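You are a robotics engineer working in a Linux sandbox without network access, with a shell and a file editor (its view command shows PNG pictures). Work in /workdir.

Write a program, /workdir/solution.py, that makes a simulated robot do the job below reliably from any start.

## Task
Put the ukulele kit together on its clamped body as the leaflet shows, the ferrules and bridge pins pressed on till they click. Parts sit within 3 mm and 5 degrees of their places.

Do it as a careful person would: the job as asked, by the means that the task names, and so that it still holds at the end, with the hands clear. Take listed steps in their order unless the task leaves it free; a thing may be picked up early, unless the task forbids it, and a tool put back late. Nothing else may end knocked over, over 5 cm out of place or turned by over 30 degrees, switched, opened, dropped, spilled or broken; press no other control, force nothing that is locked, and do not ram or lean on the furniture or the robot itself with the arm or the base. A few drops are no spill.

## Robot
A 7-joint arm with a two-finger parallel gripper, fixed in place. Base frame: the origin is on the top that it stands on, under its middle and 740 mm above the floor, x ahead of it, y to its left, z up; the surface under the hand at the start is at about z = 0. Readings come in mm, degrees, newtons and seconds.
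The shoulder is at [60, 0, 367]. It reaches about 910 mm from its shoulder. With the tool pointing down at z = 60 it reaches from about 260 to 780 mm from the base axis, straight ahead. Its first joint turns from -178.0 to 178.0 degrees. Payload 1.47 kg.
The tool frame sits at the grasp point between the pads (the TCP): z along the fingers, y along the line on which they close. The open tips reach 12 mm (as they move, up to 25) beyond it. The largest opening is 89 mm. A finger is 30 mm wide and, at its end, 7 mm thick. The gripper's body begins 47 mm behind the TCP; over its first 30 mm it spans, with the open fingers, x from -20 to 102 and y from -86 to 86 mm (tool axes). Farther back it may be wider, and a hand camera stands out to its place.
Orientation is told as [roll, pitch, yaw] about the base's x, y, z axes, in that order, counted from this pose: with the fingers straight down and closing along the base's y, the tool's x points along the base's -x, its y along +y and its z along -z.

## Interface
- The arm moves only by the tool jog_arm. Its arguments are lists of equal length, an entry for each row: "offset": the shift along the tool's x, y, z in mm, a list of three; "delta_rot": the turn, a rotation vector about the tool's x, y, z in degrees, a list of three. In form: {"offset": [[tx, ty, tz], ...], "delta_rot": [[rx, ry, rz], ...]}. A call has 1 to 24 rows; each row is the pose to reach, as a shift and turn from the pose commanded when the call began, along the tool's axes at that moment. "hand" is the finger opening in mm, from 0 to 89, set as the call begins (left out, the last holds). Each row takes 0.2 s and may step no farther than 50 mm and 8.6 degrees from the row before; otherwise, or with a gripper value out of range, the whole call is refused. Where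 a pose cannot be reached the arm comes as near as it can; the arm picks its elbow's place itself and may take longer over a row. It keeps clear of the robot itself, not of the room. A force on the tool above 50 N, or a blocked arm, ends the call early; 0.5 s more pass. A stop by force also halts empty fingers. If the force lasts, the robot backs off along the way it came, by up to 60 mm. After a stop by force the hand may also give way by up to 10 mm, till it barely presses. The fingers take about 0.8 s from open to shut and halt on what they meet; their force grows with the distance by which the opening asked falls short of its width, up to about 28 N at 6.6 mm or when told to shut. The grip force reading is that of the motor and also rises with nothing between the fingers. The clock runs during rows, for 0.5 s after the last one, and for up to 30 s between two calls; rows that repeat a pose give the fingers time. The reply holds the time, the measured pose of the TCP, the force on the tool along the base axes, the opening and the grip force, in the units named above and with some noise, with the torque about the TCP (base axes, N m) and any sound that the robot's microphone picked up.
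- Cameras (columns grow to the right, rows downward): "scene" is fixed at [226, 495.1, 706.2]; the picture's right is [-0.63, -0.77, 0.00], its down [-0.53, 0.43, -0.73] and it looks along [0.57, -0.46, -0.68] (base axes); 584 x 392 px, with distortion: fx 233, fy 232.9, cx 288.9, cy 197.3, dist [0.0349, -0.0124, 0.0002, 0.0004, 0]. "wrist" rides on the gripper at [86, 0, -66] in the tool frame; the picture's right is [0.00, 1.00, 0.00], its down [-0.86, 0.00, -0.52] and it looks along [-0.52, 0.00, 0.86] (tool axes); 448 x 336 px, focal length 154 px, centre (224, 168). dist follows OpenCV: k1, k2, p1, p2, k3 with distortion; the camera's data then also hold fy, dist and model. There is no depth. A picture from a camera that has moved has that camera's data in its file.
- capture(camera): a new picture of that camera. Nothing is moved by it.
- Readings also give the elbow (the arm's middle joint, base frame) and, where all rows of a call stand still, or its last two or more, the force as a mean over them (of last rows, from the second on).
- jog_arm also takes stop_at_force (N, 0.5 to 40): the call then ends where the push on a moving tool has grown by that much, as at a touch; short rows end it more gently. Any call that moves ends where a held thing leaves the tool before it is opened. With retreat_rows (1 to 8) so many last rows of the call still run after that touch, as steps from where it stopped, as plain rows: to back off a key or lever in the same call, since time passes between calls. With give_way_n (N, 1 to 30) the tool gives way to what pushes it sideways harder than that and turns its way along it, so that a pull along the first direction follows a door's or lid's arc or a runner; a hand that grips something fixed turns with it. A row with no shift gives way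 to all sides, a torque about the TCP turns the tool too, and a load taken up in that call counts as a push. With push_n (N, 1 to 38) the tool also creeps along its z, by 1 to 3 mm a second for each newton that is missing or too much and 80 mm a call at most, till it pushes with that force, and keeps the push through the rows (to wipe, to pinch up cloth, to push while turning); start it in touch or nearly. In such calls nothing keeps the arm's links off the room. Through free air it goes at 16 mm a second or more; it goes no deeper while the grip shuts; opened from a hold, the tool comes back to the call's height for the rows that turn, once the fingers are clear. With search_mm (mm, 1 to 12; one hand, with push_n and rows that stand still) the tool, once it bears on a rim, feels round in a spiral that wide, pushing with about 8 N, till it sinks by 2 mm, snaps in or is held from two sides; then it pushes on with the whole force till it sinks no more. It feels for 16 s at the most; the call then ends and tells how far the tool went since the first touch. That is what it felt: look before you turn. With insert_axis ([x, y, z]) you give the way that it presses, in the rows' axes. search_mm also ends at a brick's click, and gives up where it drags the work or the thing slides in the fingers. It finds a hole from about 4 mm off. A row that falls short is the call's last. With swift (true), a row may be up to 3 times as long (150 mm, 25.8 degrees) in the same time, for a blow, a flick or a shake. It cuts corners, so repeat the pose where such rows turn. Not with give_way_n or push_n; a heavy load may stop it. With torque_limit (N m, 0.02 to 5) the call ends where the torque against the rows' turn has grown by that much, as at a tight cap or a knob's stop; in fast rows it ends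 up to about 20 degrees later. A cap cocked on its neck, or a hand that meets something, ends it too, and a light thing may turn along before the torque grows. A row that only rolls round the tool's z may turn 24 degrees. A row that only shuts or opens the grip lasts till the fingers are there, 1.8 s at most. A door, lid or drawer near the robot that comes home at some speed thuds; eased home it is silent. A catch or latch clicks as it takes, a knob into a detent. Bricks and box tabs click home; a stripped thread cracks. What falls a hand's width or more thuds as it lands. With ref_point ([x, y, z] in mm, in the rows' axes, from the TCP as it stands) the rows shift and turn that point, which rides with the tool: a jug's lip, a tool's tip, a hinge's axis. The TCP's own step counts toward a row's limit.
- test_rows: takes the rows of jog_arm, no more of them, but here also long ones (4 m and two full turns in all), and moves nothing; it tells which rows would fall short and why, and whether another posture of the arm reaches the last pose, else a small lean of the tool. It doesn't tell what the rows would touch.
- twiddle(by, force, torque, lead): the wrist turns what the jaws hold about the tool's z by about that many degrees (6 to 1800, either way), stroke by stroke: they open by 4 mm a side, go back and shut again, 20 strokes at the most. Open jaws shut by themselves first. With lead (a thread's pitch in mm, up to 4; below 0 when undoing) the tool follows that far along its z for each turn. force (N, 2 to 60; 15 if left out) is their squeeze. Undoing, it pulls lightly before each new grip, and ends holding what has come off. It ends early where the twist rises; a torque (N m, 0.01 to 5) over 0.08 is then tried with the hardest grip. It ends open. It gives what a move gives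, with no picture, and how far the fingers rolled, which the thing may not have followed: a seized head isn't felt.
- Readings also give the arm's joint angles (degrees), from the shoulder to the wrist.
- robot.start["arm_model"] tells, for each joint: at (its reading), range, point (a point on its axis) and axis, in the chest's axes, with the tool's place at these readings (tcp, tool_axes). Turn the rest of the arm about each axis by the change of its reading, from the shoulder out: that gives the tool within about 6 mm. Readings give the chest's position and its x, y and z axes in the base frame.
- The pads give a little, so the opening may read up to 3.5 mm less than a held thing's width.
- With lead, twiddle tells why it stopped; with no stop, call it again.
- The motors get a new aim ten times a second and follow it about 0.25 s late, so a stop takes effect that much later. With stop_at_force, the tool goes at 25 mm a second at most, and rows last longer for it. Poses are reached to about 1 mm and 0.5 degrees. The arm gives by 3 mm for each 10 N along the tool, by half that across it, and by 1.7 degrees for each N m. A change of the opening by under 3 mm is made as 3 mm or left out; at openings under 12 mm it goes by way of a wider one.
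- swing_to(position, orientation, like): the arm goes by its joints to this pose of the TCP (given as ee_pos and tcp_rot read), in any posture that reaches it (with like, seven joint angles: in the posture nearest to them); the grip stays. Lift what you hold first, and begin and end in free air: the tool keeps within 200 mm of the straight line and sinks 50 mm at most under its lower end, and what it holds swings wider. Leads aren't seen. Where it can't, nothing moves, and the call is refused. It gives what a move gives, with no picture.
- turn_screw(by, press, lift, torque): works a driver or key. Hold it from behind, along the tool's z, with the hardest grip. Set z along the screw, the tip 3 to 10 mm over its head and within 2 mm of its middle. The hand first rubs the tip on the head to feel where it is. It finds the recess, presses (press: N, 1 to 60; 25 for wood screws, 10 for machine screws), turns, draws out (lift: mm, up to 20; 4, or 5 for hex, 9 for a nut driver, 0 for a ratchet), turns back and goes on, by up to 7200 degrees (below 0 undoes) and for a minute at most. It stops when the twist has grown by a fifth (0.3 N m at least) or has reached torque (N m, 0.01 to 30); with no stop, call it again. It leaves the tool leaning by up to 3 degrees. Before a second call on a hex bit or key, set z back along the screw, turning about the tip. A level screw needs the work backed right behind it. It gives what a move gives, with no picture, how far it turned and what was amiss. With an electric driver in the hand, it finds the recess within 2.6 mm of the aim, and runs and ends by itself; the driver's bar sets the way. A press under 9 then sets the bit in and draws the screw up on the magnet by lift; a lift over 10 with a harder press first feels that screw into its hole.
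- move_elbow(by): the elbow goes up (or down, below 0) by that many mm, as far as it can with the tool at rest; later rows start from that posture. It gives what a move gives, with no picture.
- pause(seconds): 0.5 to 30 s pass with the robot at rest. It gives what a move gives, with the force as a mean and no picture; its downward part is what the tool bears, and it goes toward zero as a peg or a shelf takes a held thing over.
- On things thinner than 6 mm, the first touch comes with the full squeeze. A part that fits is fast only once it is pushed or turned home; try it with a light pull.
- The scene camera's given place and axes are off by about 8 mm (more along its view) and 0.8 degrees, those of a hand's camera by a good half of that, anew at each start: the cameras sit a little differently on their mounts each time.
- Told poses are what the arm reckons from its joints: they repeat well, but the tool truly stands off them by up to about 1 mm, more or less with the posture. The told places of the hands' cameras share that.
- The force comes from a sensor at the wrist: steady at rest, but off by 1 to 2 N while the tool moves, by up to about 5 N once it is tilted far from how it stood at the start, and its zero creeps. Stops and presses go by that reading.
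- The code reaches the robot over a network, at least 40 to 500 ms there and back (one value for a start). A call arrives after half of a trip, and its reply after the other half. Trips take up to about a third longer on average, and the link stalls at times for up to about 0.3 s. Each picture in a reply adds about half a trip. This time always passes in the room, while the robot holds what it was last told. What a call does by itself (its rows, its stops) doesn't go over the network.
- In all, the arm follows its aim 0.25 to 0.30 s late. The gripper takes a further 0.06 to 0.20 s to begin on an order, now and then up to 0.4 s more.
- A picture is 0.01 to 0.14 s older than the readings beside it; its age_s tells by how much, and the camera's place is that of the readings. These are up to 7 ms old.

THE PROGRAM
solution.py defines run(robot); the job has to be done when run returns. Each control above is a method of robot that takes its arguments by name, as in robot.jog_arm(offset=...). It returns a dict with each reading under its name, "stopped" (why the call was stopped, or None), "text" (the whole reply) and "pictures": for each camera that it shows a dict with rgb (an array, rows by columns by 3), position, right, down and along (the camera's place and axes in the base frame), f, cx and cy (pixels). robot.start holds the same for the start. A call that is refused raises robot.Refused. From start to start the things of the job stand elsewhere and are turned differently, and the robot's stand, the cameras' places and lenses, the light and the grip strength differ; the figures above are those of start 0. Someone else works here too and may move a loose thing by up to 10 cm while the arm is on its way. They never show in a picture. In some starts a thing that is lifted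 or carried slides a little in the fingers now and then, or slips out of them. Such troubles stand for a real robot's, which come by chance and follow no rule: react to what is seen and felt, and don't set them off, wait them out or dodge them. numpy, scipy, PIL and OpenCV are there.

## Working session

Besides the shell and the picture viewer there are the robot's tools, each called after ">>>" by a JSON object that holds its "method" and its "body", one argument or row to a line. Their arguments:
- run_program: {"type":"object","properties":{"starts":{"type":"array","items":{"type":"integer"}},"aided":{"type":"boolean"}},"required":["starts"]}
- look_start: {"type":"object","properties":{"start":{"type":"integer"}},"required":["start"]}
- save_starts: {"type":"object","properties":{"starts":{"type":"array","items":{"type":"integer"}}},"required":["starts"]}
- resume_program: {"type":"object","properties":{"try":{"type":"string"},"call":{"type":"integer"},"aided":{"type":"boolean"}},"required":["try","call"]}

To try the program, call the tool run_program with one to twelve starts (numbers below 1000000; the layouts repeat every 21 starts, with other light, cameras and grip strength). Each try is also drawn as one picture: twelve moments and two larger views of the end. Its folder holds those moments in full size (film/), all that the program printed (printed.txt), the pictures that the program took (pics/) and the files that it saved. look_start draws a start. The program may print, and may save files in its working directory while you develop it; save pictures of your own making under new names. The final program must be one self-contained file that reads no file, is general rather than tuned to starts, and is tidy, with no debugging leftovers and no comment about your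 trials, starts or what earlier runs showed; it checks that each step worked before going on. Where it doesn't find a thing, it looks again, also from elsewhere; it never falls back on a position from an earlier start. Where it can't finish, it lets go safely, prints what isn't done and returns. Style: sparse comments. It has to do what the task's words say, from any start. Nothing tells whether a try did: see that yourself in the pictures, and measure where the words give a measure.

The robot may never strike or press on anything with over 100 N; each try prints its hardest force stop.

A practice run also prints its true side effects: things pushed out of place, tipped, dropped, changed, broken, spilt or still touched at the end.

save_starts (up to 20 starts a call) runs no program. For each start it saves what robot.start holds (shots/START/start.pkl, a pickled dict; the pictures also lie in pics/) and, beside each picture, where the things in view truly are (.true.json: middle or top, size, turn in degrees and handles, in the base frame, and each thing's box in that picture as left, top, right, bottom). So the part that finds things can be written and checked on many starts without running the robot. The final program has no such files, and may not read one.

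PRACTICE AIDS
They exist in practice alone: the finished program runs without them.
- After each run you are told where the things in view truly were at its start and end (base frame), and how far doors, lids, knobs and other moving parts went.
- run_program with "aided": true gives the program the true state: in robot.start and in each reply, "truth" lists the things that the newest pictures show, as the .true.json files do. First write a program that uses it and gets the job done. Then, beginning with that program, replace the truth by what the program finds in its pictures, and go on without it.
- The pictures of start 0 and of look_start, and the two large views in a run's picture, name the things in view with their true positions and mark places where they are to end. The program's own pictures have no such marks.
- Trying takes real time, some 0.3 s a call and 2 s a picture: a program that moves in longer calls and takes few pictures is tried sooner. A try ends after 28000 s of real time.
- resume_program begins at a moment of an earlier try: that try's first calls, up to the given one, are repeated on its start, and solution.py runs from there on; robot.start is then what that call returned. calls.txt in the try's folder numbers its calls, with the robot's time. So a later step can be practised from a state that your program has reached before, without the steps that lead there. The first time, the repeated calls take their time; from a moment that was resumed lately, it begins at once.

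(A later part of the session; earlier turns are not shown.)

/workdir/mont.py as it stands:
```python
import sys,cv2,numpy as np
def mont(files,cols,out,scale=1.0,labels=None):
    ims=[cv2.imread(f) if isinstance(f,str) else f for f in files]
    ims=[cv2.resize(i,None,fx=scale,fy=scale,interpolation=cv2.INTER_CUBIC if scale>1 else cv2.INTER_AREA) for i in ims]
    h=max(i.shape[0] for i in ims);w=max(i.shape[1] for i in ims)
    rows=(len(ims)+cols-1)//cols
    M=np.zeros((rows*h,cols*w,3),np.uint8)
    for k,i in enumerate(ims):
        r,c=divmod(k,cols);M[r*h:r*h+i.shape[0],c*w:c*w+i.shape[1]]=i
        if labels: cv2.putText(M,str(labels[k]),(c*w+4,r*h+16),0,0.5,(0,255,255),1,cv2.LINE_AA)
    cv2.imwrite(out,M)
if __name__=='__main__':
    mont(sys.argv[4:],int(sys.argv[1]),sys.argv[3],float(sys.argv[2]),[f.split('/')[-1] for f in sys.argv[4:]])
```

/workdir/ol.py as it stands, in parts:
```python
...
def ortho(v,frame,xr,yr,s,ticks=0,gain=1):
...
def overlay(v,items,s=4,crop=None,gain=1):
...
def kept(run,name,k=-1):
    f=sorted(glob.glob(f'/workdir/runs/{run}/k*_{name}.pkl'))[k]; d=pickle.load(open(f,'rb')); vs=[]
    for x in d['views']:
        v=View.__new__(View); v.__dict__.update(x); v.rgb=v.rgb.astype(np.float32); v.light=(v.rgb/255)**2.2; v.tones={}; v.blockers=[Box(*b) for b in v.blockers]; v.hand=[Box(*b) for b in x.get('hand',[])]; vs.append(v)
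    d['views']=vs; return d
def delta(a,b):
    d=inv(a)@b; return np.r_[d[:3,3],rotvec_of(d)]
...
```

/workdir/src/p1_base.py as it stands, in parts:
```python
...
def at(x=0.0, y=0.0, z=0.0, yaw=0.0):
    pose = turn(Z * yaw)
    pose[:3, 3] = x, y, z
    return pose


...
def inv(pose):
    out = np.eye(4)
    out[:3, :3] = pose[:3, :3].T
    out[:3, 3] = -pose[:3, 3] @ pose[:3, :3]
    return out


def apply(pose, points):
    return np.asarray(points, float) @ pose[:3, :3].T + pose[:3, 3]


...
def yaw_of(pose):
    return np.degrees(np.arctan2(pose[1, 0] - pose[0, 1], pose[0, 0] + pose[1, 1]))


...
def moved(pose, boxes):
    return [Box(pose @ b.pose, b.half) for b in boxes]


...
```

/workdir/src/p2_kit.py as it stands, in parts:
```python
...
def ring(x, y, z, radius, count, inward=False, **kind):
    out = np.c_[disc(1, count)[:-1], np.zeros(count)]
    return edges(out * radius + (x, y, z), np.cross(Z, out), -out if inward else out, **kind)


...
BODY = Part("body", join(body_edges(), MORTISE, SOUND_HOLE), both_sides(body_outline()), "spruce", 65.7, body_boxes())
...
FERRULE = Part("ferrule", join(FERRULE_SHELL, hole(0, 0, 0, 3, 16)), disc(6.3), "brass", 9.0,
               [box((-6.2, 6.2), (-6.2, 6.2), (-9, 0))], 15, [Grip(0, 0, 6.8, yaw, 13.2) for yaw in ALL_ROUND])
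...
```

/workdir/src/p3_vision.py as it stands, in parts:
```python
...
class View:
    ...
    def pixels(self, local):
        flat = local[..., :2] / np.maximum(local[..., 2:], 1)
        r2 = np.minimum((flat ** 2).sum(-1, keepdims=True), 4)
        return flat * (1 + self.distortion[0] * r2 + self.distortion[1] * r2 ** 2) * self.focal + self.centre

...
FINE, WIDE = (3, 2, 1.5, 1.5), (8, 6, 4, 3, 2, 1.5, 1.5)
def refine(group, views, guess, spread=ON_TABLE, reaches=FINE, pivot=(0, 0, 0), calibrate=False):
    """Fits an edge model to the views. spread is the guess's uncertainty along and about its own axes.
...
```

```bash
cd /workdir && cat src/p4_arm.py
```

```text
# ---------------------------------------------------------------- moving

SHOULDER = np.array([60.0, 0.0, 367.0])
OWN_BOXES = [box((-140, 137), (-130, 221), (80, 100)), box((-100, 100), (-100, 100), (0, 80)),
             box((10, 110), (-50, 50), (100, 430)), box((-135, -65), (135, 205), (100, 1200))]
KEEP_OUT = grown(OWN_BOXES[:1], 3) + OWN_BOXES[1:]
WRIST_BOXES = [box((-34, 34), (-54, 54), (-160, -77)), box((-57, -34), (-20, 20), (-125, -88)),
               box((-15, 15), (-15, 15), (-27, 1), at(86.4, 0, -66.3) @ turn(Y * -31)),
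               box((34, 85), (-6, 6), (-115, -80)), box((-42, 42), (-42, 42), (-280, -160))]


def cloud(boxes, step=14.0):
    """Points on the boxes' surfaces."""
    out = []
    for b in boxes:
        axes = [np.linspace(-1, 1, int(min(2 * h / step, 12)) + 2) for h in b.half]
        grid = np.stack(np.meshgrid(*axes), -1).reshape(-1, 3)
        out.append(apply(b.pose, grid[np.abs(grid).max(1) == 1] * b.half))
    return np.concatenate(out)


@functools.cache
def hand_cloud(opening):
    palm, *fingers = hand_boxes(opening)
    return np.r_[cloud(fingers, 9), cloud([palm] + WRIST_BOXES, 30)]


def polar(pose, near=180.0):
    """Bearing, radius, height, yaw counted from the bearing, and lean of a tool pose."""
    dx, dy, _ = pose[:3, 3] - SHOULDER
    bearing, yaw = np.degrees(np.arctan2(dy, dx)), yaw_of(pose @ DOWN)
    lean = rotvec_of(at(yaw=-yaw) @ pose @ DOWN)
    return np.array([bearing, np.hypot(dx, dy), pose[2, 3], near + wrap(yaw - bearing - near), *lean[:2]])


def unpolar(p):
    return at(*SHOULDER[:2], 0, p[0]) @ at(p[1], 0, p[2], p[3]) @ turn([p[4], p[5], 0]) @ DOWN


def strain(pose):
    """0 for a comfortable tool pose, more towards the limits of the elbow-up arm, infinite beyond them."""
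    x, y, z = pose[:3, 3] - 247 * pose[:3, 2] - SHOULDER
    radius = math.hypot(x, y)
    stretch = math.hypot(radius - 76, z)
    if stretch > 637 or radius < 168 or stretch < 140:
        return np.inf
    upper = math.atan2(z, radius - 76) + math.acos(min((298 ** 2 + stretch ** 2 - 351 ** 2) / (596 * stretch), 1))
    forearm = math.atan2(z - 298 * math.sin(upper), radius - 76 - 298 * math.cos(upper)) - math.radians(12.7)
    # Seen along the tool, the elbow should lie towards the base, or else the wrist flips over.
    reach = 342 * math.cos(forearm) + 76
    bend = np.array([x * reach / radius, y * reach / radius, 342 * math.sin(forearm)]) @ pose[:3, :2]
    across = unit(np.array([-y, x, 0]) @ pose[:3, :2])
    outward = across[::-1] * (-1, 1)
    inward = bend @ outward
    roll = bend + max(40 - inward, 0) * outward
    last_joint = abs(math.degrees(math.atan2(roll[1], roll[0])))
    loads = [(stretch - 610) / 27, (205 - radius) / 37, (85 - inward) / 130]
    return np.inf if max(loads) > 1 else 3 * sum(max(load, 0) for load in loads) + 6 * ramp(last_joint, 135, 180) ** 1.5


def clearance(boxes, points, pose):
    world = apply(pose, points)
    middle = (world.min(0) + world.max(0)) / 2
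    reach = np.linalg.norm(world - middle, axis=1).max() + 40
    near = [b for b in boxes if box_distance([b], middle[None])[0] < reach]
    return min(world[:, 2].min(), box_distance(near, world).min())


def straight(a, b, step=40.0):
    change = inv(a) @ b
    shift, rotvec = change[:3, 3], rotvec_of(change)
    count = int(max(np.linalg.norm(shift) / step, np.linalg.norm(rotvec) / 8)) + 1
    return [a @ twist(np.r_[shift, rotvec] * k / count) for k in range(1, count + 1)]


def arcs(corners, step=42.0):
    """Rows along straight lines in polar space, which keep the last joint within its range."""
    rows = []
    for a, b in zip(corners, corners[1:]):
        d = b - a
        length = np.linalg.norm([np.radians(d[0]) * max(a[1], b[1]), d[1], d[2]])
        angle = max(abs(d[0] + d[3]) + np.hypot(d[4], d[5]), abs(d[0]))
        if length > 0.05 or angle > 0.05:
            count = int(max(length, angle * 5.25) / step) + 1
            rows += [unpolar(a + d * k / count) for k in range(1, count + 1)]
    return rows


class Arm:
    def __init__(self, robot):
        self.robot = robot
        self.reading = robot.start
        self.aim = self.pose
        self.correction = np.eye(4)
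        self.mounts = [inv(self.pose) @ camera_pose(robot.start["pictures"]["wrist"])]
        self.clicks = 0
        self.grasp = None

    @property
    def pose(self):
        pose = at(*self.reading["ee_pos"])
        pose[:3, :3] = Rotation.from_euler("xyz", self.reading["tcp_rot"], degrees=True).as_matrix()
        return pose @ DOWN

    @property
    def width(self):
        return self.reading["width"]

    @property
    def force(self):
        return np.array(self.reading["contact_force"])

    @property
    def told_mount(self):
        first = self.mounts[0]
        changes = [np.r_[m[:3, 3], rotvec_of(m)] for m in (inv(first) @ m for m in self.mounts)]
        return first @ twist(np.median(changes, axis=0))

    @property
    def mount(self):
        return self.told_mount @ self.correction

    def listen(self, reading):
        sounds = [line for line in reading.get("text", "").splitlines() if line.startswith("heard")]
        self.clicks += any("snap" in line or "click" in line for line in sounds)
        if sounds or reading.get("stopped") and "as was asked" not in reading["stopped"]: note("  !!", reading.get("time_s"), sounds, (reading.get("stopped") or "")[:70], reading.get("width"), reading.get("ee_pos"))  #DEV
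        return reading

    def take(self, reading):
        self.reading = self.listen(reading)
        if reading["stopped"]:
            self.aim = self.pose
        if self.grasp and self.width < 0.6 * self.grasp:
            self.grasp = None
            raise Dropped("it slipped out of the fingers")

    def arrived(self):
        distance, angle = gap(self.aim, self.pose)
        return distance < 3 and angle < 1.5

    def rows_for(self, poses):
        steps = [inv(self.aim) @ pose for pose in poses]
        return {"offset": [s[:3, 3].round(3).tolist() for s in steps],
                "delta_rot": [rotvec_of(s).round(4).tolist() for s in steps]}

    def send(self, poses, **options):
        try:
            reading = self.robot.jog_arm(**self.rows_for(poses), **options)
        except self.robot.Refused as refusal:
            raise Trouble(f"a move was refused: {refusal}")
        self.aim = poses[-1]
        self.take(reading)

    def jog(self, poses, **options):
        """Runs through the poses; False if the arm was stopped or fell short."""
        while poses:
            count = 20 if any(gap(self.aim, p)[1] > 160 for p in poses[:24]) else 24
            self.send(poses[:count], **options)
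            poses = poses[count:]
            if self.reading["stopped"]:
                return False
            if not self.arrived():
                self.wait()
            if not self.arrived():
                note("  !! short", gap(self.aim, self.pose), self.reading["joint angles"], self.force)  #DEV
                # Out of reach the robot forgets its aim; held back by something, it keeps it.
                if np.linalg.norm(self.force) < 7:
                    self.aim = self.pose
                return False
        return True

    def line(self, goal, step=40.0, **options):
        return self.jog(straight(self.aim, goal, step), **options)

    def shift(self, offset, step=40.0, **options):
        return self.line(at(*offset) @ self.aim, step, **options)

    def nudge(self, goal, step, **options):
        """Moves so that the measured pose, rather than the commanded one, comes to the goal."""
        return self.line(goal @ inv(self.pose) @ self.aim, step, **options)

    def touch(self, depth, force=3.0):
        """Goes down until the hand meets something; False if it does not."""
        self.shift((0, 0, -depth), 0.8, stop_at_force=force)
        return bool(self.reading["stopped"])

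    def push(self, force, free):
        """Presses straight down with that force, or until a click, lets off again and tells how far it went.

        The arm yields outwards under load, so the aim leads inwards and follows what side force remains.
        """
        start, clicks, trim = self.pose, self.clicks, np.zeros(3)
        inward = unit((SHOULDER - start[:3, 3]) * (1, 1, 0))
        first, sunk = self.aim, 0.0
        for _ in range(45):
            felt, travel = self.force - free, start[2, 3] - self.pose[2, 3]
            if felt[2] > force or self.clicks > clicks or travel > 12 or self.reading["stopped"] and sunk:
                break
            sunk += np.clip(0.3 * (force + 1 - felt[2]), 0.6, 1.2 if felt[2] < 14 else 2)
            trim += np.clip(0.2 * felt * (1, 1, 0), -0.6, 0.6)
            lead = 0.53 * max(sunk - travel - 0.5, 0) * (felt[2] > 1.5)
            self.send([at(*(trim + lead * inward - sunk * Z)) @ first] * 3)
            note("    push", sunk, start[2, 3] - self.pose[2, 3], (self.pose - start)[:2, 3], self.force - free, self.width)  #DEV
        travel = start[2, 3] - self.pose[2, 3]
        self.line(at(z=0.3) @ self.pose, 3)
        return travel

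    def force_along(self, poses):
        """Runs through the poses against a resistance, with the aim leading by as much as the arm yields."""
        for pose in poses:
            for _ in range(3):
                self.send([at(*np.clip((self.aim - self.pose)[:3, 3], -7, 7)) @ pose] * 2)
                note("     ", (self.pose - pose)[:3, 3], self.force, self.width)  #DEV
                if np.linalg.norm((self.pose - pose)[:3, 3]) < 1.1:
                    break

    def wait(self, seconds=0.5):
        self.take(self.robot.pause(seconds=seconds))

    def fingers(self, opening):
        self.jog([self.aim] * 3, hand=float(opening))
        for _ in range(5):
            before = self.width
            self.wait()
            if abs(self.width - before) < 0.15:
                break

    def here(self):
        return polar(self.aim, 180 - self.reading["joint angles"][6] / 2)

    def verdict(self, poses):
        try:
            return self.listen(self.robot.test_rows(**self.rows_for(poses)))["text"]
        except self.robot.Refused:
            return "every row is in reach"

    def can_follow(self, corners):
        poses = []
        for a, b in zip(corners, corners[1:]):
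            count = int(max(abs(b[0] - a[0]) / 30, abs(b[0] + b[3] - a[0] - a[3]) / 60)) + 1
            poses += [unpolar(a + (b - a) * k / count) for k in range(1, count + 1)]
        return "every row is in reach" in self.verdict(poses[:24])

    def can_reach(self, poses, opening):
        """Whether some posture keeps the arm clear of the robot itself at each of the poses."""
        if min(box_distance(OWN_BOXES, apply(pose, hand_cloud(opening))).min() for pose in poses) > 40:
            return True
        if abs(self.width - opening) > 2:
            self.fingers(opening)
        return not any("no clear posture" in self.verdict([pose]) for pose in poses)

    def route(self, goal, boxes, points):
        """The lowest clear way to the goal, as polar corners."""
        a, b = self.here(), polar(goal)
        ends = [(pose, clearance(boxes, points, pose)) for pose in (self.aim, goal)]
        lowest = min((points @ pose[2, :3]).min() for pose in (self.aim, goal))
        far = np.linalg.norm(self.aim[:2, 3] - goal[:2, 3]) > 110
        base = max(a[2], b[2], 85 - lowest if far else 0)
        best, least = (-np.inf, None), min(2, *(room - 5 for _, room in ends))

        def wanted(pose):
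            """The room to keep: little straight above a tight end, and more away from it."""
            return min(15, *(room + 0.3 * (np.hypot(*(pose - end)[:2, 3]) + gap(pose, end)[1]) for end, room in ends))

        slants = (0, 20, 45, 90) if min(a[1], b[1]) < 280 else (0,)
        for rise, detour, slant in itertools.product((0, 25, 60, 110, 170), (None, (230, 660), (330, 330)), slants):
            high = [np.r_[p[0], p[1] + slant * (p[1] < 280), base + rise, p[3:]] for p in (a, b)]
            if detour:
                high[1:1] = [np.r_[p[0], np.clip(p[1], *detour), p[2:4], 0, 0] for p in high]
            corners, margin = [a, *high, b], 0
            strained = sum(strain(pose) == np.inf for pose in arcs(corners)[2:-2])
            for pose in arcs(corners, 60) + arcs(corners, 18):
                room = clearance(boxes, points, pose)
                margin = min(margin, room - wanted(pose))
                if room < least or margin - 3 * strained <= best[0]:
                    break
            else:
                if margin > -1 and not strained:
                    return corners
                best = margin - 3 * strained, corners
        if best[1] is None:
            raise Unreachable("there is no clear way")
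        return best[1]

    def travel(self, goal, boxes, points):
        shortfalls = 0
        for _ in range(7):
            rows = arcs(self.route(goal, boxes, points))
            start = polar(self.aim)[0]
            near = [*itertools.takewhile(lambda row: abs(polar(row)[0] - start) < 75, rows)]
            whole = len(near) == len(rows)
            arrived = self.jog(near + [goal] * 3 * whole)
            if self.reading["stopped"]:
                raise Trouble("the hand met something on its way")
            if abs(self.reading["joint angles"][2]) > 35:
                self.straighten(boxes, points)
            elif not arrived:
                shortfalls += 1
            if whole and gap(self.pose, goal)[0] < 3 + shortfalls:
                return
            if shortfalls == 3:
                break
            if shortfalls == 2 or abs(self.reading["joint angles"][2]) > 55:
                self.unwind()
        raise Unreachable("the arm could not get there")

    def straighten(self, boxes, points):
        """Swings the elbow upright again, which drifts aside as the arm goes round."""
        start, joints = self.aim, self.reading["joint angles"]
        rise = next((z for z in (0, 20, 40, 70, 100) if clearance(boxes, points, at(z=z - 25) @ start) > 10), 100)
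        if max(abs(joints[2]), abs(joints[4])) > 80:
            rise = max(rise, 400 - start[2, 3])
        self.shift((0, 0, rise))
        joints, (bearing, _, _, roll, _, _) = self.reading["joint angles"], self.here()
        like = [bearing, joints[1] * np.cos(np.radians(joints[2])), 0, joints[3], 0, joints[5], 180 - roll]
        if not self.swing(self.pose, like):
            self.take(self.robot.move_elbow(by=400))
        note("  straighten", rise, np.round(joints), np.round(self.reading["joint angles"]))  #DEV
        self.aim = self.pose
        self.jog(straight(self.aim, start) + [start] * 2)

    def unwind(self):
        """Rises clear of everything and swings into an easy posture."""
        bearing, radius, height, *_ = self.here()
        self.shift((0, 0, max(200 - height, 0)))
        self.line(unpolar([bearing, np.clip(radius, 330, 520), max(height, 360), *self.here()[3:]]))
        if self.pose[2, 3] > 280:
            self.swing(unpolar([bearing, 400, 380, 180, 0, 0]), [bearing, -15, 0, 124, 0, 71, 0])
        note("  unwind", self.reading["joint angles"], self.pose[:3, 3])  #DEV

    def swing(self, pose, like):
        """Goes to the pose by the joints, into the posture nearest to the given one; False if it cannot."""
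        angles = Rotation.from_matrix((pose @ DOWN)[:3, :3]).as_euler("xyz", degrees=True)
        try:
            self.take(self.robot.swing_to(position=pose[:3, 3].tolist(), orientation=angles.tolist(),
                                          like=[float(angle) for angle in like]))
        except self.robot.Refused:
            return False
        self.aim = self.pose
        return True

    def settle(self, goal, point=(0, 0, 0), within=0.25, hop=8.0):
        """Lands on the goal from above. The joints stick, so each correction needs a run-up."""
        aim = goal
        for _ in range(6):
            if not self.jog(straight(self.aim, at(z=hop) @ aim) + straight(at(z=hop) @ aim, aim, 4) + [aim] * 2):
                return False
            miss = apply(goal, point) - apply(self.pose, point)
            spin = wrap(yaw_of(goal @ DOWN) - yaw_of(self.pose @ DOWN))
            if np.hypot(*miss[:2]) <= within and abs(miss[2]) < 0.7 and abs(spin) < 0.35:
                break
            centre = apply(aim, point)
            aim = at(*(centre + 0.8 * miss), spin * (abs(spin) > 0.25)) @ at(*-centre) @ aim
        return True

    def look(self):
        view = View(self.listen(self.robot.capture(camera="wrist"))["pictures"]["wrist"], self.correction)
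        self.mounts.append(inv(self.pose) @ view.told)
        view.tool = view.told @ inv(self.told_mount)
        view.hand = view.blockers = moved(view.tool, grown(hand_boxes(self.width), 0.8))
        return view
```

```bash
cd /workdir && cat ol.py; for s in 88 73 84 87 89 90 91 92 93 94; do echo == $s; grep ^head runs/034_start$s/log.txt | sed 's/np.float64//g; s/array//g; s/  */ /g' | cut -c1-160; done
```

```text
# offline helpers
import pickle,glob,sys
exec(''.join(open('/workdir/src/'+f+'.py').read() for f in 'p1_base p2_kit p2b_steps p3_vision p4_arm p5_job p6_job'.split()))
from mont import mont
np.set_printoptions(suppress=True,precision=2,linewidth=200)
HE={'005_start3':[-1.93,-2.5,1.63,.08,-.11,-.4],'004_start3':[-1.93,-2.5,1.63,.08,-.11,-.4],'006_start18':[1.06,1.43,-.77,-.05,-.03,.05]}
def old(run,pat):
    out=[]
    for f in sorted(glob.glob(f'/workdir/runs/{run}/{pat}.pkl')):
        x=pickle.load(open(f,'rb')); v=View(x['pic'],twist(HE[run])); v.name=f.split('/')[-1][:-4]
        T=at(*x['ee']); T[:3,:3]=Rotation.from_euler('xyz',x['rot'],degrees=True).as_matrix(); v.tool=T@DOWN
        v.blockers=moved(v.tool,grown(hand_boxes(89),1.5)); out.append(v)
    return out
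def ortho(v,frame,xr,yr,s,ticks=0,gain=1):
    xs=np.arange(xr[0],xr[1],1/s);ys=np.arange(yr[1],yr[0],-1/s)
    g=apply(frame,np.stack(np.meshgrid(xs,ys,[0.]),-1)[:,:,0])
    uv=v.pixels(apply(inv(v.pose),g)).astype(np.float32)
    im=cv2.remap(v.rgb[:,:,::-1].astype(np.uint8),uv[...,0],uv[...,1],cv2.INTER_CUBIC)
    if gain!=1: im=(255*(im/255.)**(1/gain)).astype(np.uint8)
    if ticks:
        for x in range(int(np.ceil(xr[0]/ticks))*ticks,int(xr[1]),ticks):
            for y in range(int(np.ceil(yr[0]/ticks))*ticks,int(yr[1]),ticks):
                cv2.circle(im,(int(round((x-xr[0])*s)),int(round((yr[1]-y)*s))),1,(0,255,0),-1)
    return im
def overlay(v,items,s=4,crop=None,gain=1):
    im=cv2.resize(v.rgb[:,:,::-1].astype(np.uint8),None,fx=s,fy=s,interpolation=cv2.INTER_CUBIC)
    if gain!=1: im=(255*(im/255.)**(1/gain)).astype(np.uint8)
    allp=[]
    for group,pose in items:
        m=v.match(group,pose,2)
        if m is None: continue
        uv=v.pixels(apply(inv(v.pose)@pose,m.point)); allp.append(uv)
        for p,e,w in zip(uv,m.error,m.weight):
            cv2.circle(im,tuple(int(round(c*16)) for c in (p+.5)*s-.5),16,(0,255,0) if abs(e)<.8 and w>.35 else (0,0,255),-1,cv2.LINE_AA,4)
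    if crop is not None:
        if np.isscalar(crop): crop=(crop,crop)
        if len(crop)==2:
            a=np.concatenate(allp) if allp else np.array([[224,168]]); c=(a.min(0)+a.max(0))/2; crop=(c[0]-crop[0]/2,c[1]-crop[1]/2,*crop)
        x,y,w,h=[int(k) for k in crop]; x=int(np.clip(x,0,448-w)); y=int(np.clip(y,0,336-h)); im=im[y*s:(y+h)*s,x*s:(x+w)*s]
    return im
def kept(run,name,k=-1):
    f=sorted(glob.glob(f'/workdir/runs/{run}/k*_{name}.pkl'))[k]; d=pickle.load(open(f,'rb')); vs=[]
    for x in d['views']:
        v=View.__new__(View); v.__dict__.update(x); v.rgb=v.rgb.astype(np.float32); v.light=(v.rgb/255)**2.2; v.tones={}; v.blockers=[Box(*b) for b in v.blockers]; v.hand=[Box(*b) for b in x.get('hand',[])]; vs.append(v)
    d['views']=vs; return d
def delta(a,b):
    d=inv(a)@b; return np.r_[d[:3,3],rotvec_of(d)]
def note(*a): print(*a)
def keep(*a,**k): pass

def truth_near(p): return None
DEV={}
def truth_neck(s): return None
== 88
head 0.91 150 [-0.34 0.63 0.69 -0.01 -0.01 -0.12] [([280.0, 361.0, 51.0], -90.0)]
head 0.91 150 [ 0.05 -1.83 0.70 0.00 -0.01 0.24] [([279.0, 360.0, 51.0], -90.0)]
head 0.93 150 [ 0.09 -0.48 0.93 -0.01 -0.02 0.51] [([280.0, 360.0, 51.0], -90.0)]
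== 73
head 0.91 150 [-0.01 2.08 1.12 -0.01 -0.04 -0.24] [([454.0, 57.0, 51.0], -135.0)]
head 0.95 150 [ 0.16 -0.03 1.05 0.01 0.00 0.22] [([453.0, 58.0, 51.0], -135.0)]
== 84
head 0.92 150 [-0.47 -1.64 0.84 -0.00 -0.03 0.01] [([453.0, 57.0, 51.0], -135.0)]
head 0.93 150 [-0.36 -0.02 0.81 -0.00 -0.01 -0.19] [([454.0, 57.0, 51.0], -135.0)]
== 87
head 0.92 150 [ 0.33 0.56 0.64 -0.00 -0.01 0.02] [([280.0, 261.0, 51.0], -90.0)]
head 0.91 150 [ 0.44 -1.72 0.59 0.00 0.00 0.42] [([279.0, 261.0, 51.0], -90.0)]
head 0.89 150 [ 0.38 0.01 0.47 -0.01 -0.04 0.34] [([280.0, 261.0, 51.0], -90.0)]
== 89
head 0.95 150 [ 0.89 -0.85 0.59 -0.03 -0.03 0.10] [([560.0, -279.0, 51.0], -180.0)]
head 0.91 150 [ 0.85 -3.12 0.73 0.01 -0.01 0.65] [([560.0, -278.0, 51.0], -179.0)]
head 0.88 150 [ 0.56 -0.08 0.65 0.01 -0.00 0.15] [([560.0, -280.0, 51.0], -180.0)]
== 90
head 0.93 150 [ 0.44 0.99 0.74 -0.02 -0.01 -0.36] [([281.0, 360.0, 51.0], -90.0)]
head 0.94 150 [ 0.90 1.69 0.35 -0.01 -0.00 -0.36] [([282.0, 360.0, 51.0], -90.0)]
head 0.9 150 [ 0.49 0.92 0.60 -0.00 0.00 -0.35] [([281.0, 360.0, 51.0], -90.0)]
== 91
head 0.89 150 [-0.11 1.07 0.81 -0.01 -0.01 -0.47] [([281.0, 361.0, 51.0], -90.0)]
head 0.91 150 [ 0.51 -1.02 0.39 0.01 -0.01 0.14] [([279.0, 360.0, 51.0], -90.0)]
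== 92
head 0.93 150 [ 0.11 1.49 0.87 0.00 -0.01 -0.26] [([281.0, 361.0, 51.0], -90.0)]
head 0.95 150 [-0.10 0.92 0.77 0.01 -0.01 -0.25] [([281.0, 361.0, 51.0], -90.0)]
head 0.92 150 [-0.04 3.08 0.47 -0.01 -0.02 -0.25] [([282.0, 361.0, 51.0], -91.0)]
head 0.9 150 [-0.32 1.75 0.59 0.01 -0.01 -0.36] [([281.0, 361.0, 51.0], -90.0)]
head 0.92 150 [-0.13 -0.78 0.85 0.00 -0.07 0.44] [([279.0, 361.0, 51.0], -90.0)]
== 93
head 0.94 150 [-0.24 -1.38 0.48 -0.01 -0.03 -0.05] [([453.0, 57.0, 51.0], -135.0)]
head 0.94 150 [-0.07 -0.60 0.63 0.00 0.01 -0.30] [([453.0, 56.0, 51.0], -135.0)]
head 0.96 150 [-1.31 1.17 0.69 -0.02 -0.02 -0.47] [([455.0, 57.0, 51.0], -136.0)]
== 94
head 0.93 150 [-0.62 0.79 0.92 -0.00 0.02 -0.16] [([453.0, 57.0, 51.0], -135.0)]
head 0.86 150 [-1.26 0.02 1.02 -0.02 -0.00 0.06] [([453.0, 57.0, 51.0], -135.0)]
```

```bash
cd /workdir && cat > t2.py <<'E'
from ol import *
d=kept('034_start73','smallferrule',0)
ims=[]
for v in d['views']:
    uv=v.pixels(apply(inv(v.pose),[[346,-167,45]]))[0]
    ims.append(overlay(v,[],5,(uv[0]-50,uv[1]-50,100,100)))
d=kept('034_start84','smallferrule',0)
for v in d['views']:
    uv=v.pixels(apply(inv(v.pose),[[520,76,14]]))[0]
    ims.append(overlay(v,[],5,(uv[0]-50,uv[1]-50,100,100)))
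cv2.imwrite('v/a.png',np.vstack([np.hstack(ims[:3]),np.hstack(ims[3:])]))
E
python3 t2.py; cat src/p3_vision.py
```

```text
# ---------------------------------------------------------------- seeing

def camera_pose(picture):
    pose = at(*picture["position"])
    u, _, vt = np.linalg.svd(np.array([picture["right"], picture["down"], picture["along"]]).T)
    pose[:3, :3] = u @ vt
    return pose


class View:
    """A picture with its camera's pose and the things that are known to block its sight."""

    def __init__(self, picture, correction=np.eye(4)):
        self.rgb = picture["rgb"].astype(np.float32)
        self.light = (self.rgb / 255) ** 2.2
        self.focal = picture["f"]
        self.centre = np.array([picture["cx"], picture["cy"]]) - 0.5
        self.distortion = picture.get("dist", (0, 0))
        self.size = np.array(self.rgb.shape[1::-1])
        self.told = camera_pose(picture)
        self.pose = self.told @ correction
        self.tool, self.hand, self.blockers, self.tones = None, [], [], {}

    def pixels(self, local):
        flat = local[..., :2] / np.maximum(local[..., 2:], 1)
        r2 = np.minimum((flat ** 2).sum(-1, keepdims=True), 4)
        return flat * (1 + self.distortion[0] * r2 + self.distortion[1] * r2 ** 2) * self.focal + self.centre

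    def sees(self, points, margin=3):
        local = apply(inv(self.pose), points)
        uv = self.pixels(local)
        seen = (local[:, 2] > 15) & (uv >= margin).all(1) & (uv <= self.size - 1 - margin).all(1)
        seen[seen] = ~hidden_by(self.blockers, self.pose[:3, 3], points[seen])
        return seen

    def sample(self, image, points):
        uv = self.pixels(apply(inv(self.pose), points)).astype(np.float32)
        grid = uv.reshape(-1, uv.shape[-2], 2)
        out = cv2.remap(image, grid[..., 0], grid[..., 1], cv2.INTER_LINEAR, borderMode=cv2.BORDER_REPLICATE)
        return out.reshape(*uv.shape[:-1], -1)

    def tone(self, name):
        """How much each pixel looks like that material, by its colour relative to the table top."""
        if name not in self.tones:
            log = np.log(cv2.GaussianBlur(self.rgb, (0, 0), 0.6) + 4)
            hues = np.dstack([log[..., 0] - log[..., 2], log[..., 0] - log[..., 1], log.mean(2)])
            lit = hues[hues[..., 2] > min(3.6, np.median(hues[..., 2]) - 0.01)]
            table = lit[lit[:, 0] < np.percentile(lit[:, 0], 3) + 0.15]
            self.tones[name] = tone_map(hues - np.median(table, axis=0).astype(np.float32), name)
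        return self.tones[name]

    def trace(self, group, pose):
        """The visible samples: their points, what lies beyond, their pixels and outward normals in the picture."""
        camera = inv(pose) @ self.pose
        point, along = group["point"], group["along"]
        sight = unit(camera[:3, 3] - point)
        face, wall = (sight * group["face"]).sum(1) > 0, (sight * group["wall"]).sum(1) > 0
        flank = unit(np.cross(along, sight)) * group["radius"][:, None]
        is_round = group["radius"] != 0
        outward = np.where(is_round[:, None], flank, np.where(face[:, None], group["wall"], group["face"]))
        point = point + flank
        use = (is_round | np.where(group["rim"], face, face != wall)) & self.sees(apply(pose, point), 5)
        point, along, outward, beyond = point[use], along[use], outward[use], group["beyond"][use]
        uv, ahead, beside = (self.pixels(apply(inv(camera), point + 0.1 * way)) for way in (0, along, outward))
        normal = unit(ahead - uv)[:, ::-1] * (-1, 1)
        return point, beyond, uv, normal * np.sign(((beside - uv) * normal).sum(1))[:, None]

    def contrast(self, group, pose, tone):
        """How much more of the tone there is just inside the model's outline than just outside."""
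        _, beyond, uv, normal = self.trace(group, pose)
        uv, normal = uv[beyond == EITHER], normal[beyond == EITHER]
        if len(uv) < 10:
            return np.nan
        inside, outside = (map_coordinates(self.tone(tone), (uv + way * normal).T[::-1], order=1) for way in (-2, 2))
        return np.mean(inside - outside)

    def match(self, group, pose, reach):
        """Finds the picture's edge beside each visible sample; errors are in pixels, outwards."""
        point, beyond, uv, normal = self.trace(group, pose)
        if not len(point):
            return None
        camera, tangent = inv(pose) @ self.pose, normal[:, ::-1] * (-1, 1)
        local = apply(inv(camera), point)
        steps = np.arange(-reach - 2, reach + 2.01, 0.25)
        profile = 0
        for aside in (-0.7, 0, 0.7):
            grid = ((uv + aside * tangent)[:, None] + normal[:, None] * steps[:, None]).astype(np.float32)
            profile = profile + cv2.remap(self.light, grid[..., 0], grid[..., 1], cv2.INTER_CUBIC,
                                          borderMode=cv2.BORDER_REPLICATE) / 3
        fall = -4 * gaussian_filter1d(255 * np.maximum(profile, 0) ** (1 / 2.2), 2.4, axis=1, order=1)
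        strength = np.linalg.norm(fall, axis=2)
        peak = np.zeros(strength.shape, bool)
        peak[:, 1:-1] = (strength[:, 1:-1] >= strength[:, 2:]) & (strength[:, 1:-1] > strength[:, :-2])
        merit = strength * peak * (fall.sum(2) * beyond[:, None] >= 0) * (np.abs(steps) <= reach + 0.25)
        rows = np.arange(len(uv))
        best = (merit * np.exp(-0.85 * (steps / reach) ** 2)).argmax(1)

        # Blur mixes light, not grey levels, so the edge is placed in linear light.
        slope = np.linalg.norm(gaussian_filter1d(profile, 2.4, axis=1, order=1), axis=2)
        near = np.abs(np.arange(len(steps)) - best[:, None]) <= 3
        top = np.clip((slope * near).argmax(1), 1, len(steps) - 2)
        a, b, c = (slope[rows, top + k] for k in (-1, 0, 1))
        error = steps[top] + 0.25 * np.clip(0.5 * (a - c) / np.minimum(a - 2 * b + c, -1e-9), -1, 1)

        pull = np.c_[normal, -(normal * local[:, :2]).sum(1) / local[:, 2]] * self.focal / local[:, 2:]
        contrast = merit[rows, best]
        return Match(error, contrast ** 2 / (contrast ** 2 + 30), np.sign(fall[rows, best].sum(1)),
                     point, pull @ camera[:3, :3].T, -np.c_[pull, np.radians(np.cross(local, pull))])

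    def support(self, group, pose, tolerance=0.8):
        """The number of visible samples, and how many of them lie on an edge."""
        found = self.match(group, pose, 2)
        if found is None:
            return 0, 0
        return len(found.error), int(((np.abs(found.error) < tolerance) & (found.weight > 0.35)).sum())


Match = namedtuple("Match", "error weight sign point pull camera_pull")
Fit = namedtuple("Fit", "pose share close count doubt correction")

LEVEL, ON_TABLE, ASKEW = (3, 3, 0.05, 0.05, 0.05, 10), (8, 8, 1.0, 0.1, 0.1, 5), (8, 8, 8, 5, 5, 5)
FINE, WIDE = (3, 2, 1.5, 1.5), (8, 6, 4, 3, 2, 1.5, 1.5)


def refine(group, views, guess, spread=ON_TABLE, reaches=FINE, pivot=(0, 0, 0), calibrate=False):
    """Fits an edge model to the views. spread is the guess's uncertainty along and about its own axes.

    The arm's reckoning drifts as it moves, so the result holds where the last view was taken.
    With calibrate, the camera's offset on its mount is fitted too.
    """
    apart = [50 if calibrate else gap(view.told, views[-1].told)[0] for view in views]
    slack = np.outer(np.clip(apart, 0.1, 200), (0.005,) * 3 + (0.001,) * 3)
    mount = (5,) * 3 + (0.5,) * 3 if calibrate else (1e-3,) * 6
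    prior = np.r_[spread, 0.15, mount, slack.ravel()] ** -2.0
    state, normal = np.zeros(len(prior)), np.diag(prior)
    pivot = np.array(pivot, float)
    poses = [view.pose for view in views]

    def posed():
        for k, view in enumerate(views):
            view.pose = poses[k] @ twist(state[7:13] + state[13 + 6 * k:19 + 6 * k])
        return guess @ at(*pivot) @ twist(state) @ at(*-pivot)

    for reach in reaches:
        pose, rows, errors, weights = posed(), [], [], []
        for k, view in enumerate(views):
            found = view.match(group, pose, reach)
            if found is not None:
                row = np.zeros((len(found.error), len(prior)))
                row[:, :7] = np.c_[found.pull, np.radians(np.cross(found.point - pivot, found.pull)), found.sign]
                row[:, 7:13] = row[:, 13 + 6 * k:19 + 6 * k] = found.camera_pull
                rows.append(row)
                errors.append(found.error - found.sign * state[6])
                weights.append(found.weight / 0.4 ** 2)
        if not rows:
            break
        rows, errors, weights = np.concatenate(rows), np.concatenate(errors), np.concatenate(weights)
        step = np.zeros(len(prior))
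        for scale in reach / np.array([1, 2, 3, 4, 5]):
            weighted = rows.T * (weights / (1 + ((errors - rows @ step) / scale) ** 2))
            normal = weighted @ rows + np.diag(prior)
            step = np.linalg.solve(normal, weighted @ errors - prior * state)
        state += step
    pose = posed()
    count, good = np.sum([view.support(group, pose) for view in views], axis=0)
    close = support(group, views, pose, 0.4)
    for view, original in zip(views, poses):
        view.pose = original
    return Fit(pose, good / max(count, 1), close, count, np.sqrt(np.diag(np.linalg.inv(normal)))[:6], twist(state[7:13]))


def support(group, views, pose, tolerance=0.8):
    count, good = np.sum([view.support(group, pose, tolerance) for view in views], axis=0)
    return good / max(count, 1)


def measure(part, views, guess, reaches=FINE, pivot=(0, 0, 0)):
    """Fits a part that most likely lies level, but may lie askew."""
    small = part.name in FALLEN
    fit = refine(part.edges, views, level_about(guess, pivot), LEVEL if small else ON_TABLE, reaches, pivot)
    if fit.share < 0.85 and not small:
        other = refine(part.edges, views, guess, ASKEW, reaches[:2] + reaches, pivot)
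        rise = np.ptp(np.array(part.outline) @ other.pose[2, :2])
        if other.share > fit.share + 0.06 and rise > 5.5 and other.pose[2, 3] > depth_of(part) - 3:
            return other
    return fit._replace(pose=level_about(fit.pose, pivot))


def tone_map(colours, tone):
    warm, red, bright = np.moveaxis(colours, -1, 0)
    thing, mahogany = ramp(warm, 0.1, 0.35), ramp(red, 0.5, 0.68)
    if tone == "mahogany":
        return mahogany
    if tone == "rosewood":
        return ramp(warm, 0.2, 0.42) * ramp(warm, 0.95, 0.75) * (0.5 + 0.5 * ramp(bright, 0.1, -0.3))
    if tone == "spruce":
        return 0.5 * ramp(warm - red, 0.1, 0.45) * (1 - mahogany) + 0.5 * ramp(bright, -0.6, 0.4)
    if tone == "maple":
        return thing * (1 - mahogany) * (0.5 + 0.5 * ramp(bright, -0.6, -0.1))
    if tone == "beech":
        return 0.5 * thing + 0.5 * ramp(warm, 0.6, 0.9) * (1 - mahogany)
    if tone == "carving":
        return ramp(cv2.GaussianBlur(np.abs(bright - cv2.GaussianBlur(bright, (0, 0), 2)), (0, 0), 1), 0.02, 0.1)
    if tone == "brass":
        return ramp(warm - red, 0.6, 0.9)
    return ramp(warm, 0.08, 0.2) * ramp(warm, 0.7, 0.55) * ramp(bright, -0.3, 0.1)


def top_view(views, tone, frame, half, cell):
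    """The tone on the frame's plane, from whichever view sees each cell best; NaN where none does."""
    u, v = (np.arange(-h, h + 1e-6, cell) for h in half)
    ground = apply(frame, np.stack(np.meshgrid(u, v, [0.0]), -1)[:, :, 0])
    out, best = np.full(ground.shape[:2], np.nan, np.float32), np.full(ground.shape[:2], np.inf)
    for view in views:
        distance = np.linalg.norm(ground - view.pose[:3, 3], axis=2)
        better = view.sees(ground.reshape(-1, 3), 1).reshape(best.shape) & (distance < best)
        out[better] = view.sample(view.tone(tone), ground)[..., 0][better]
        best[better] = distance[better]
    return out


def candidates(part, views, frame, half, cell=2.0, count=4, margin=10.0):
    """Level poses on the frame's plane where the part's footprint stands out, best first."""
    tone = top_view(views, part.tone, frame, half, cell)
    known = ~np.isnan(tone)
    tone = np.where(known, tone, 0.3).astype(np.float32)
    outline = np.array(part.outline, float)
    middle = (outline.min(0) + outline.max(0)) / 2
    radii = np.linalg.norm(outline - middle, axis=1)
    size = int((radii.max() + margin) / cell) + 2
    is_round = len(outline) > 8 and np.ptp(radii) < 1
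    score, angle = np.full(tone.shape, -1.0, np.float32), np.zeros(tone.shape)
    for yaw in np.arange(0, 360, 360 if is_round else np.clip(np.degrees(2.5 * cell / radii.max()), 3, 15)):
        inside = np.zeros((2 * size + 1,) * 2, np.uint8)
        corners = (outline - middle) @ at(yaw=yaw)[:2, :2].T / cell + size
        cv2.fillPoly(inside, [np.round(corners * 16).astype(np.int32)], 1, shift=4)
        around = (cv2.distanceTransform(1 - inside, cv2.DIST_L2, 3) * cell <= margin) & (inside == 0)
        core = (cv2.distanceTransform(inside, cv2.DIST_L2, 3) * cell <= 2.5 * margin) & (inside == 1)
        response = cv2.filter2D(tone, -1, (core / core.sum() - around / around.sum()).astype(np.float32),
                                borderType=cv2.BORDER_REPLICATE)
        angle[response > score] = yaw
        score = np.maximum(score, response)
    found = []
    for _ in range(count):
        row, column = np.unravel_index(score.argmax(), score.shape)
        pose = frame @ at(column * cell - half[0], row * cell - half[1], 0, angle[row, column]) @ at(*-middle)
        found.append((float(score[row, column]), pose))
        cv2.circle(score, (int(column), int(row)), int(min(radii.max(), 40) / cell) + 1, -1.0, -1)
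    return found


def specks(tone, views, frame, half, cell=2.0):
    """How much a small thing of that tone stands out on the frame's plane, in all views that see the place."""
    scores = []
    for view in views:
        picture = top_view([view], tone, frame, half, cell)
        seen = (~np.isnan(picture)).astype(np.float32)
        core, around = (cv2.GaussianBlur(np.nan_to_num(picture), (0, 0), size / cell)
                        / (cv2.GaussianBlur(seen, (0, 0), size / cell) + 1e-6) for size in (2, 10))
        scores.append(np.where(seen > 0, core - around, np.inf))
    score = np.min(scores, axis=0) * np.where(np.isfinite(scores).sum(0) > 1, 1, 0.6)
    return np.where(np.isfinite(score), score, 0)


def carving_angle(view, pose):
    """How far the rosette's twelve petals are turned from the pose's x axis."""
    radii, angles = np.arange(8, 19.5, 0.5), np.radians(np.arange(0, 360, 2.0))
    points = radii[:, None, None] * np.c_[np.cos(angles), np.sin(angles), 0 * angles]
    grey = view.sample(view.rgb.mean(2), apply(pose, points))[..., 0]
    wave = np.cos(2 * np.pi * (radii - 10.7) / 7.5) @ grey @ np.exp(12j * angles)
    return np.degrees(np.angle(wave)) / 12
```

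View /workdir/v/a.png

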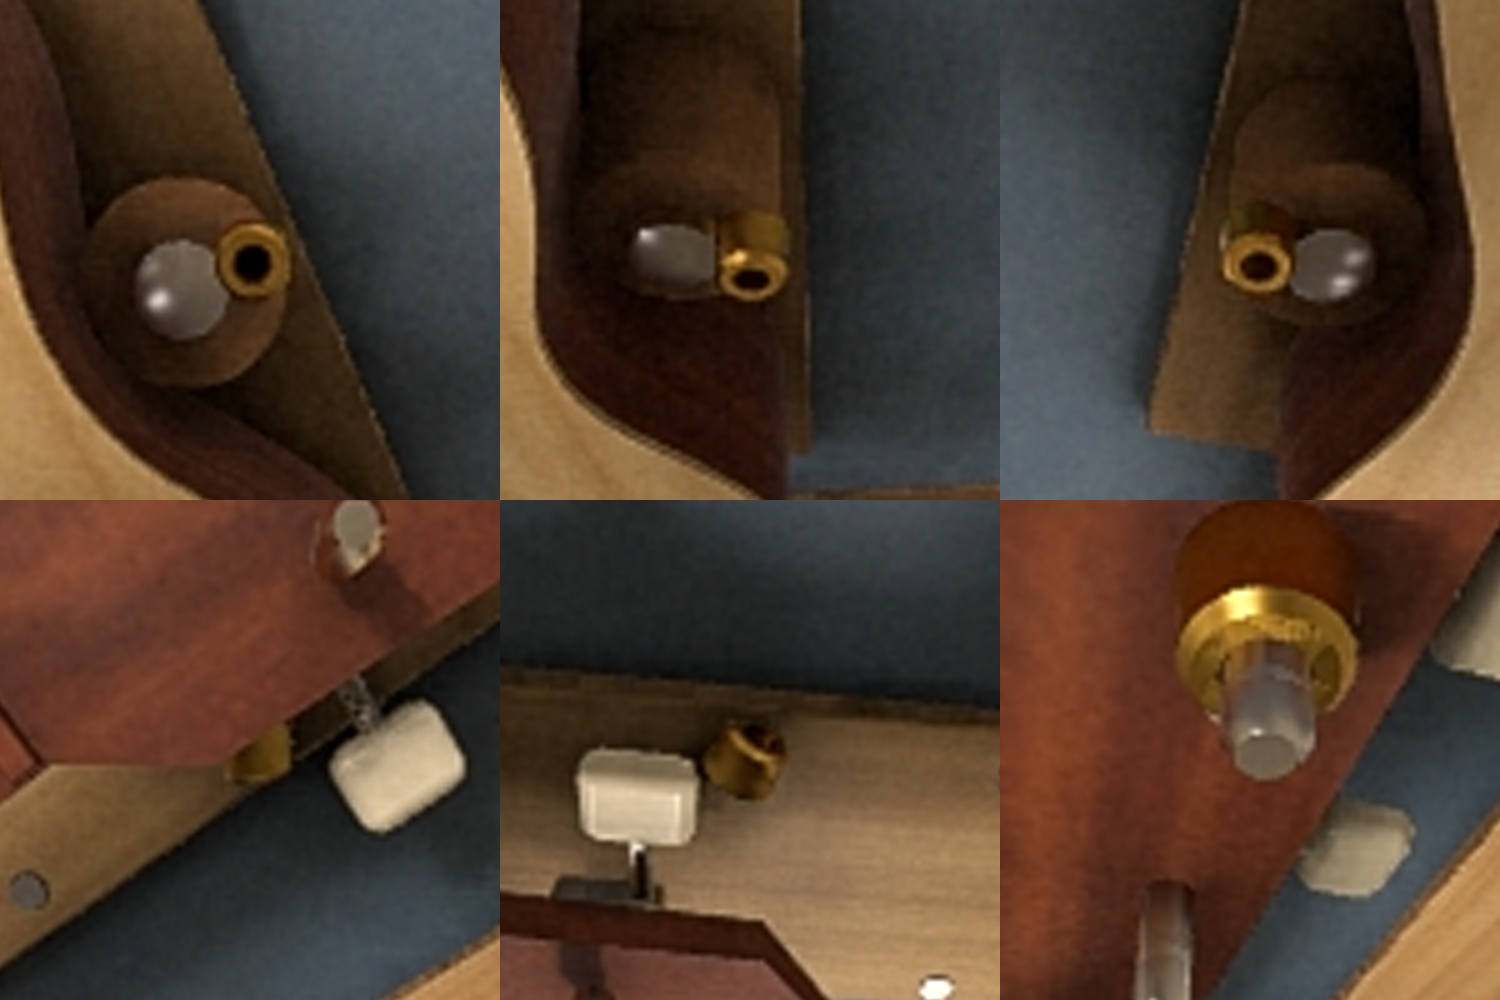

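```bash
cd /workdir && grep calibrated runs/034_start73/log.txt | cut -c1-200; cat > t2.py <<'E'
from ol import *
d=kept('034_start73','smallferrule',0)
body=kept('034_start73','leaflet',0)['body']; print(body[:3,3],yaw_of(body))
vs=d['views']
for v in vs: v.blockers=v.hand+moved(body,BODY.boxes)
g=ring(0,0,0,16,40)
for z in (-35,-30,-25):
  for r in (14,15,16,17):
    g=ring(0,0,0,r,40)
    f=refine(g,vs,body@at(26,-71,z),(5,5,5,.01,.01,.01),WIDE); print(z,r,round(f.share,2),f.count,delta(body,f.pose)[:3])
print(apply(inv(body),[346,-167,45]))
E
python3 t2.py
```

```text
calibrated 1.0 [-1.51  4.12  6.41 -0.02  0.06 -0.18] [302.14 -92.77  66.02] -134.99
[302.14 -92.77  66.02] -134.99395188420695
-35 14 0.0 0 [ 26. -71. -35.]
-35 15 0.0 0 [ 26. -71. -35.]
-35 16 0.0 0 [ 26. -71. -35.]
-35 17 0.0 0 [ 26. -71. -35.]
-30 14 0.0 0 [ 26. -71. -30.]
-30 15 0.0 0 [ 26. -71. -30.]
-30 16 0.0 0 [ 26. -71. -30.]
-30 17 0.0 0 [ 26. -71. -30.]
-25 14 0.0 0 [ 26.32 -70.67 -25.4 ]
-25 15 0.0 0 [ 25.04 -70.33 -25.87]
-25 16 0.0 0 [ 24.58 -69.59 -25.81]
-25 17 0.0 0 [ 24.34 -69.22 -26.28]
[ 21.48  83.51 -21.02]
```

```bash
cd /workdir && cat > t2.py <<'E'
from ol import *
d=kept('034_start73','smallferrule',0)
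body=kept('034_start73','leaflet',0)['body']
vs=d['views']
for v in vs: v.blockers=v.hand
ims=[]
for z in (-30,-25):
  for r in (14,15,16,17):
    g=ring(0,0,0,r,40)
    f=refine(g,vs,body@at(25,72,z),(5,5,5,.01,.01,.01),WIDE); print(z,r,round(f.share,2),round(f.close,2),f.count,delta(body,f.pose)[:3])
f=refine(ring(0,0,0,7,40),vs,body@at(25,72,-25),(5,5,5,.01,.01,.01),WIDE); print(round(f.share,2),round(f.close,2),f.count,delta(body,f.pose)[:3])
f=refine(FERRULE.edges,vs,body@at(21.5,83.5,-16.5),(5,5,5,.01,.01,.01),WIDE); print(round(f.share,2),round(f.close,2),f.count,delta(body,f.pose)[:3])
E
python3 t2.py
```

```text
-30 14 0.44 0.26 77 [ 24.84  76.29 -27.87]
-30 15 0.54 0.31 80 [ 25.6   76.94 -28.  ]
-30 16 0.47 0.23 79 [ 24.11  73.91 -29.07]
-30 17 0.46 0.33 83 [ 22.32  72.89 -32.2 ]
-25 14 0.44 0.3 77 [ 25.01  76.31 -27.61]
-25 15 0.54 0.31 80 [ 25.67  77.04 -27.84]
-25 16 0.45 0.26 77 [ 24.16  73.71 -28.4 ]
-25 17 0.45 0.26 78 [ 23.93  71.3  -29.43]
0.7 0.46 67 [ 21.31  71.82 -21.5 ]
0.8 0.7 132 [ 22.2   82.81 -16.39]
```

```bash
cd /workdir && cat > t2.py <<'E'
from ol import *
d=kept('034_start73','smallferrule',0)
body=kept('034_start73','leaflet',0)['body']
vs=d['views']
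for v in vs: v.blockers=v.hand
ims=[]
for v in vs:
    row=[]
    for z in (-25.4,-30):
        im=ortho(v,body@at(22,72,z),(-30,30),(-30,30),8,10,1.8); row.append(im)
    ims.append(np.vstack(row))
cv2.imwrite('v/a.png',np.hstack(ims))
E
python3 t2.py
```

```text
(no output)
```

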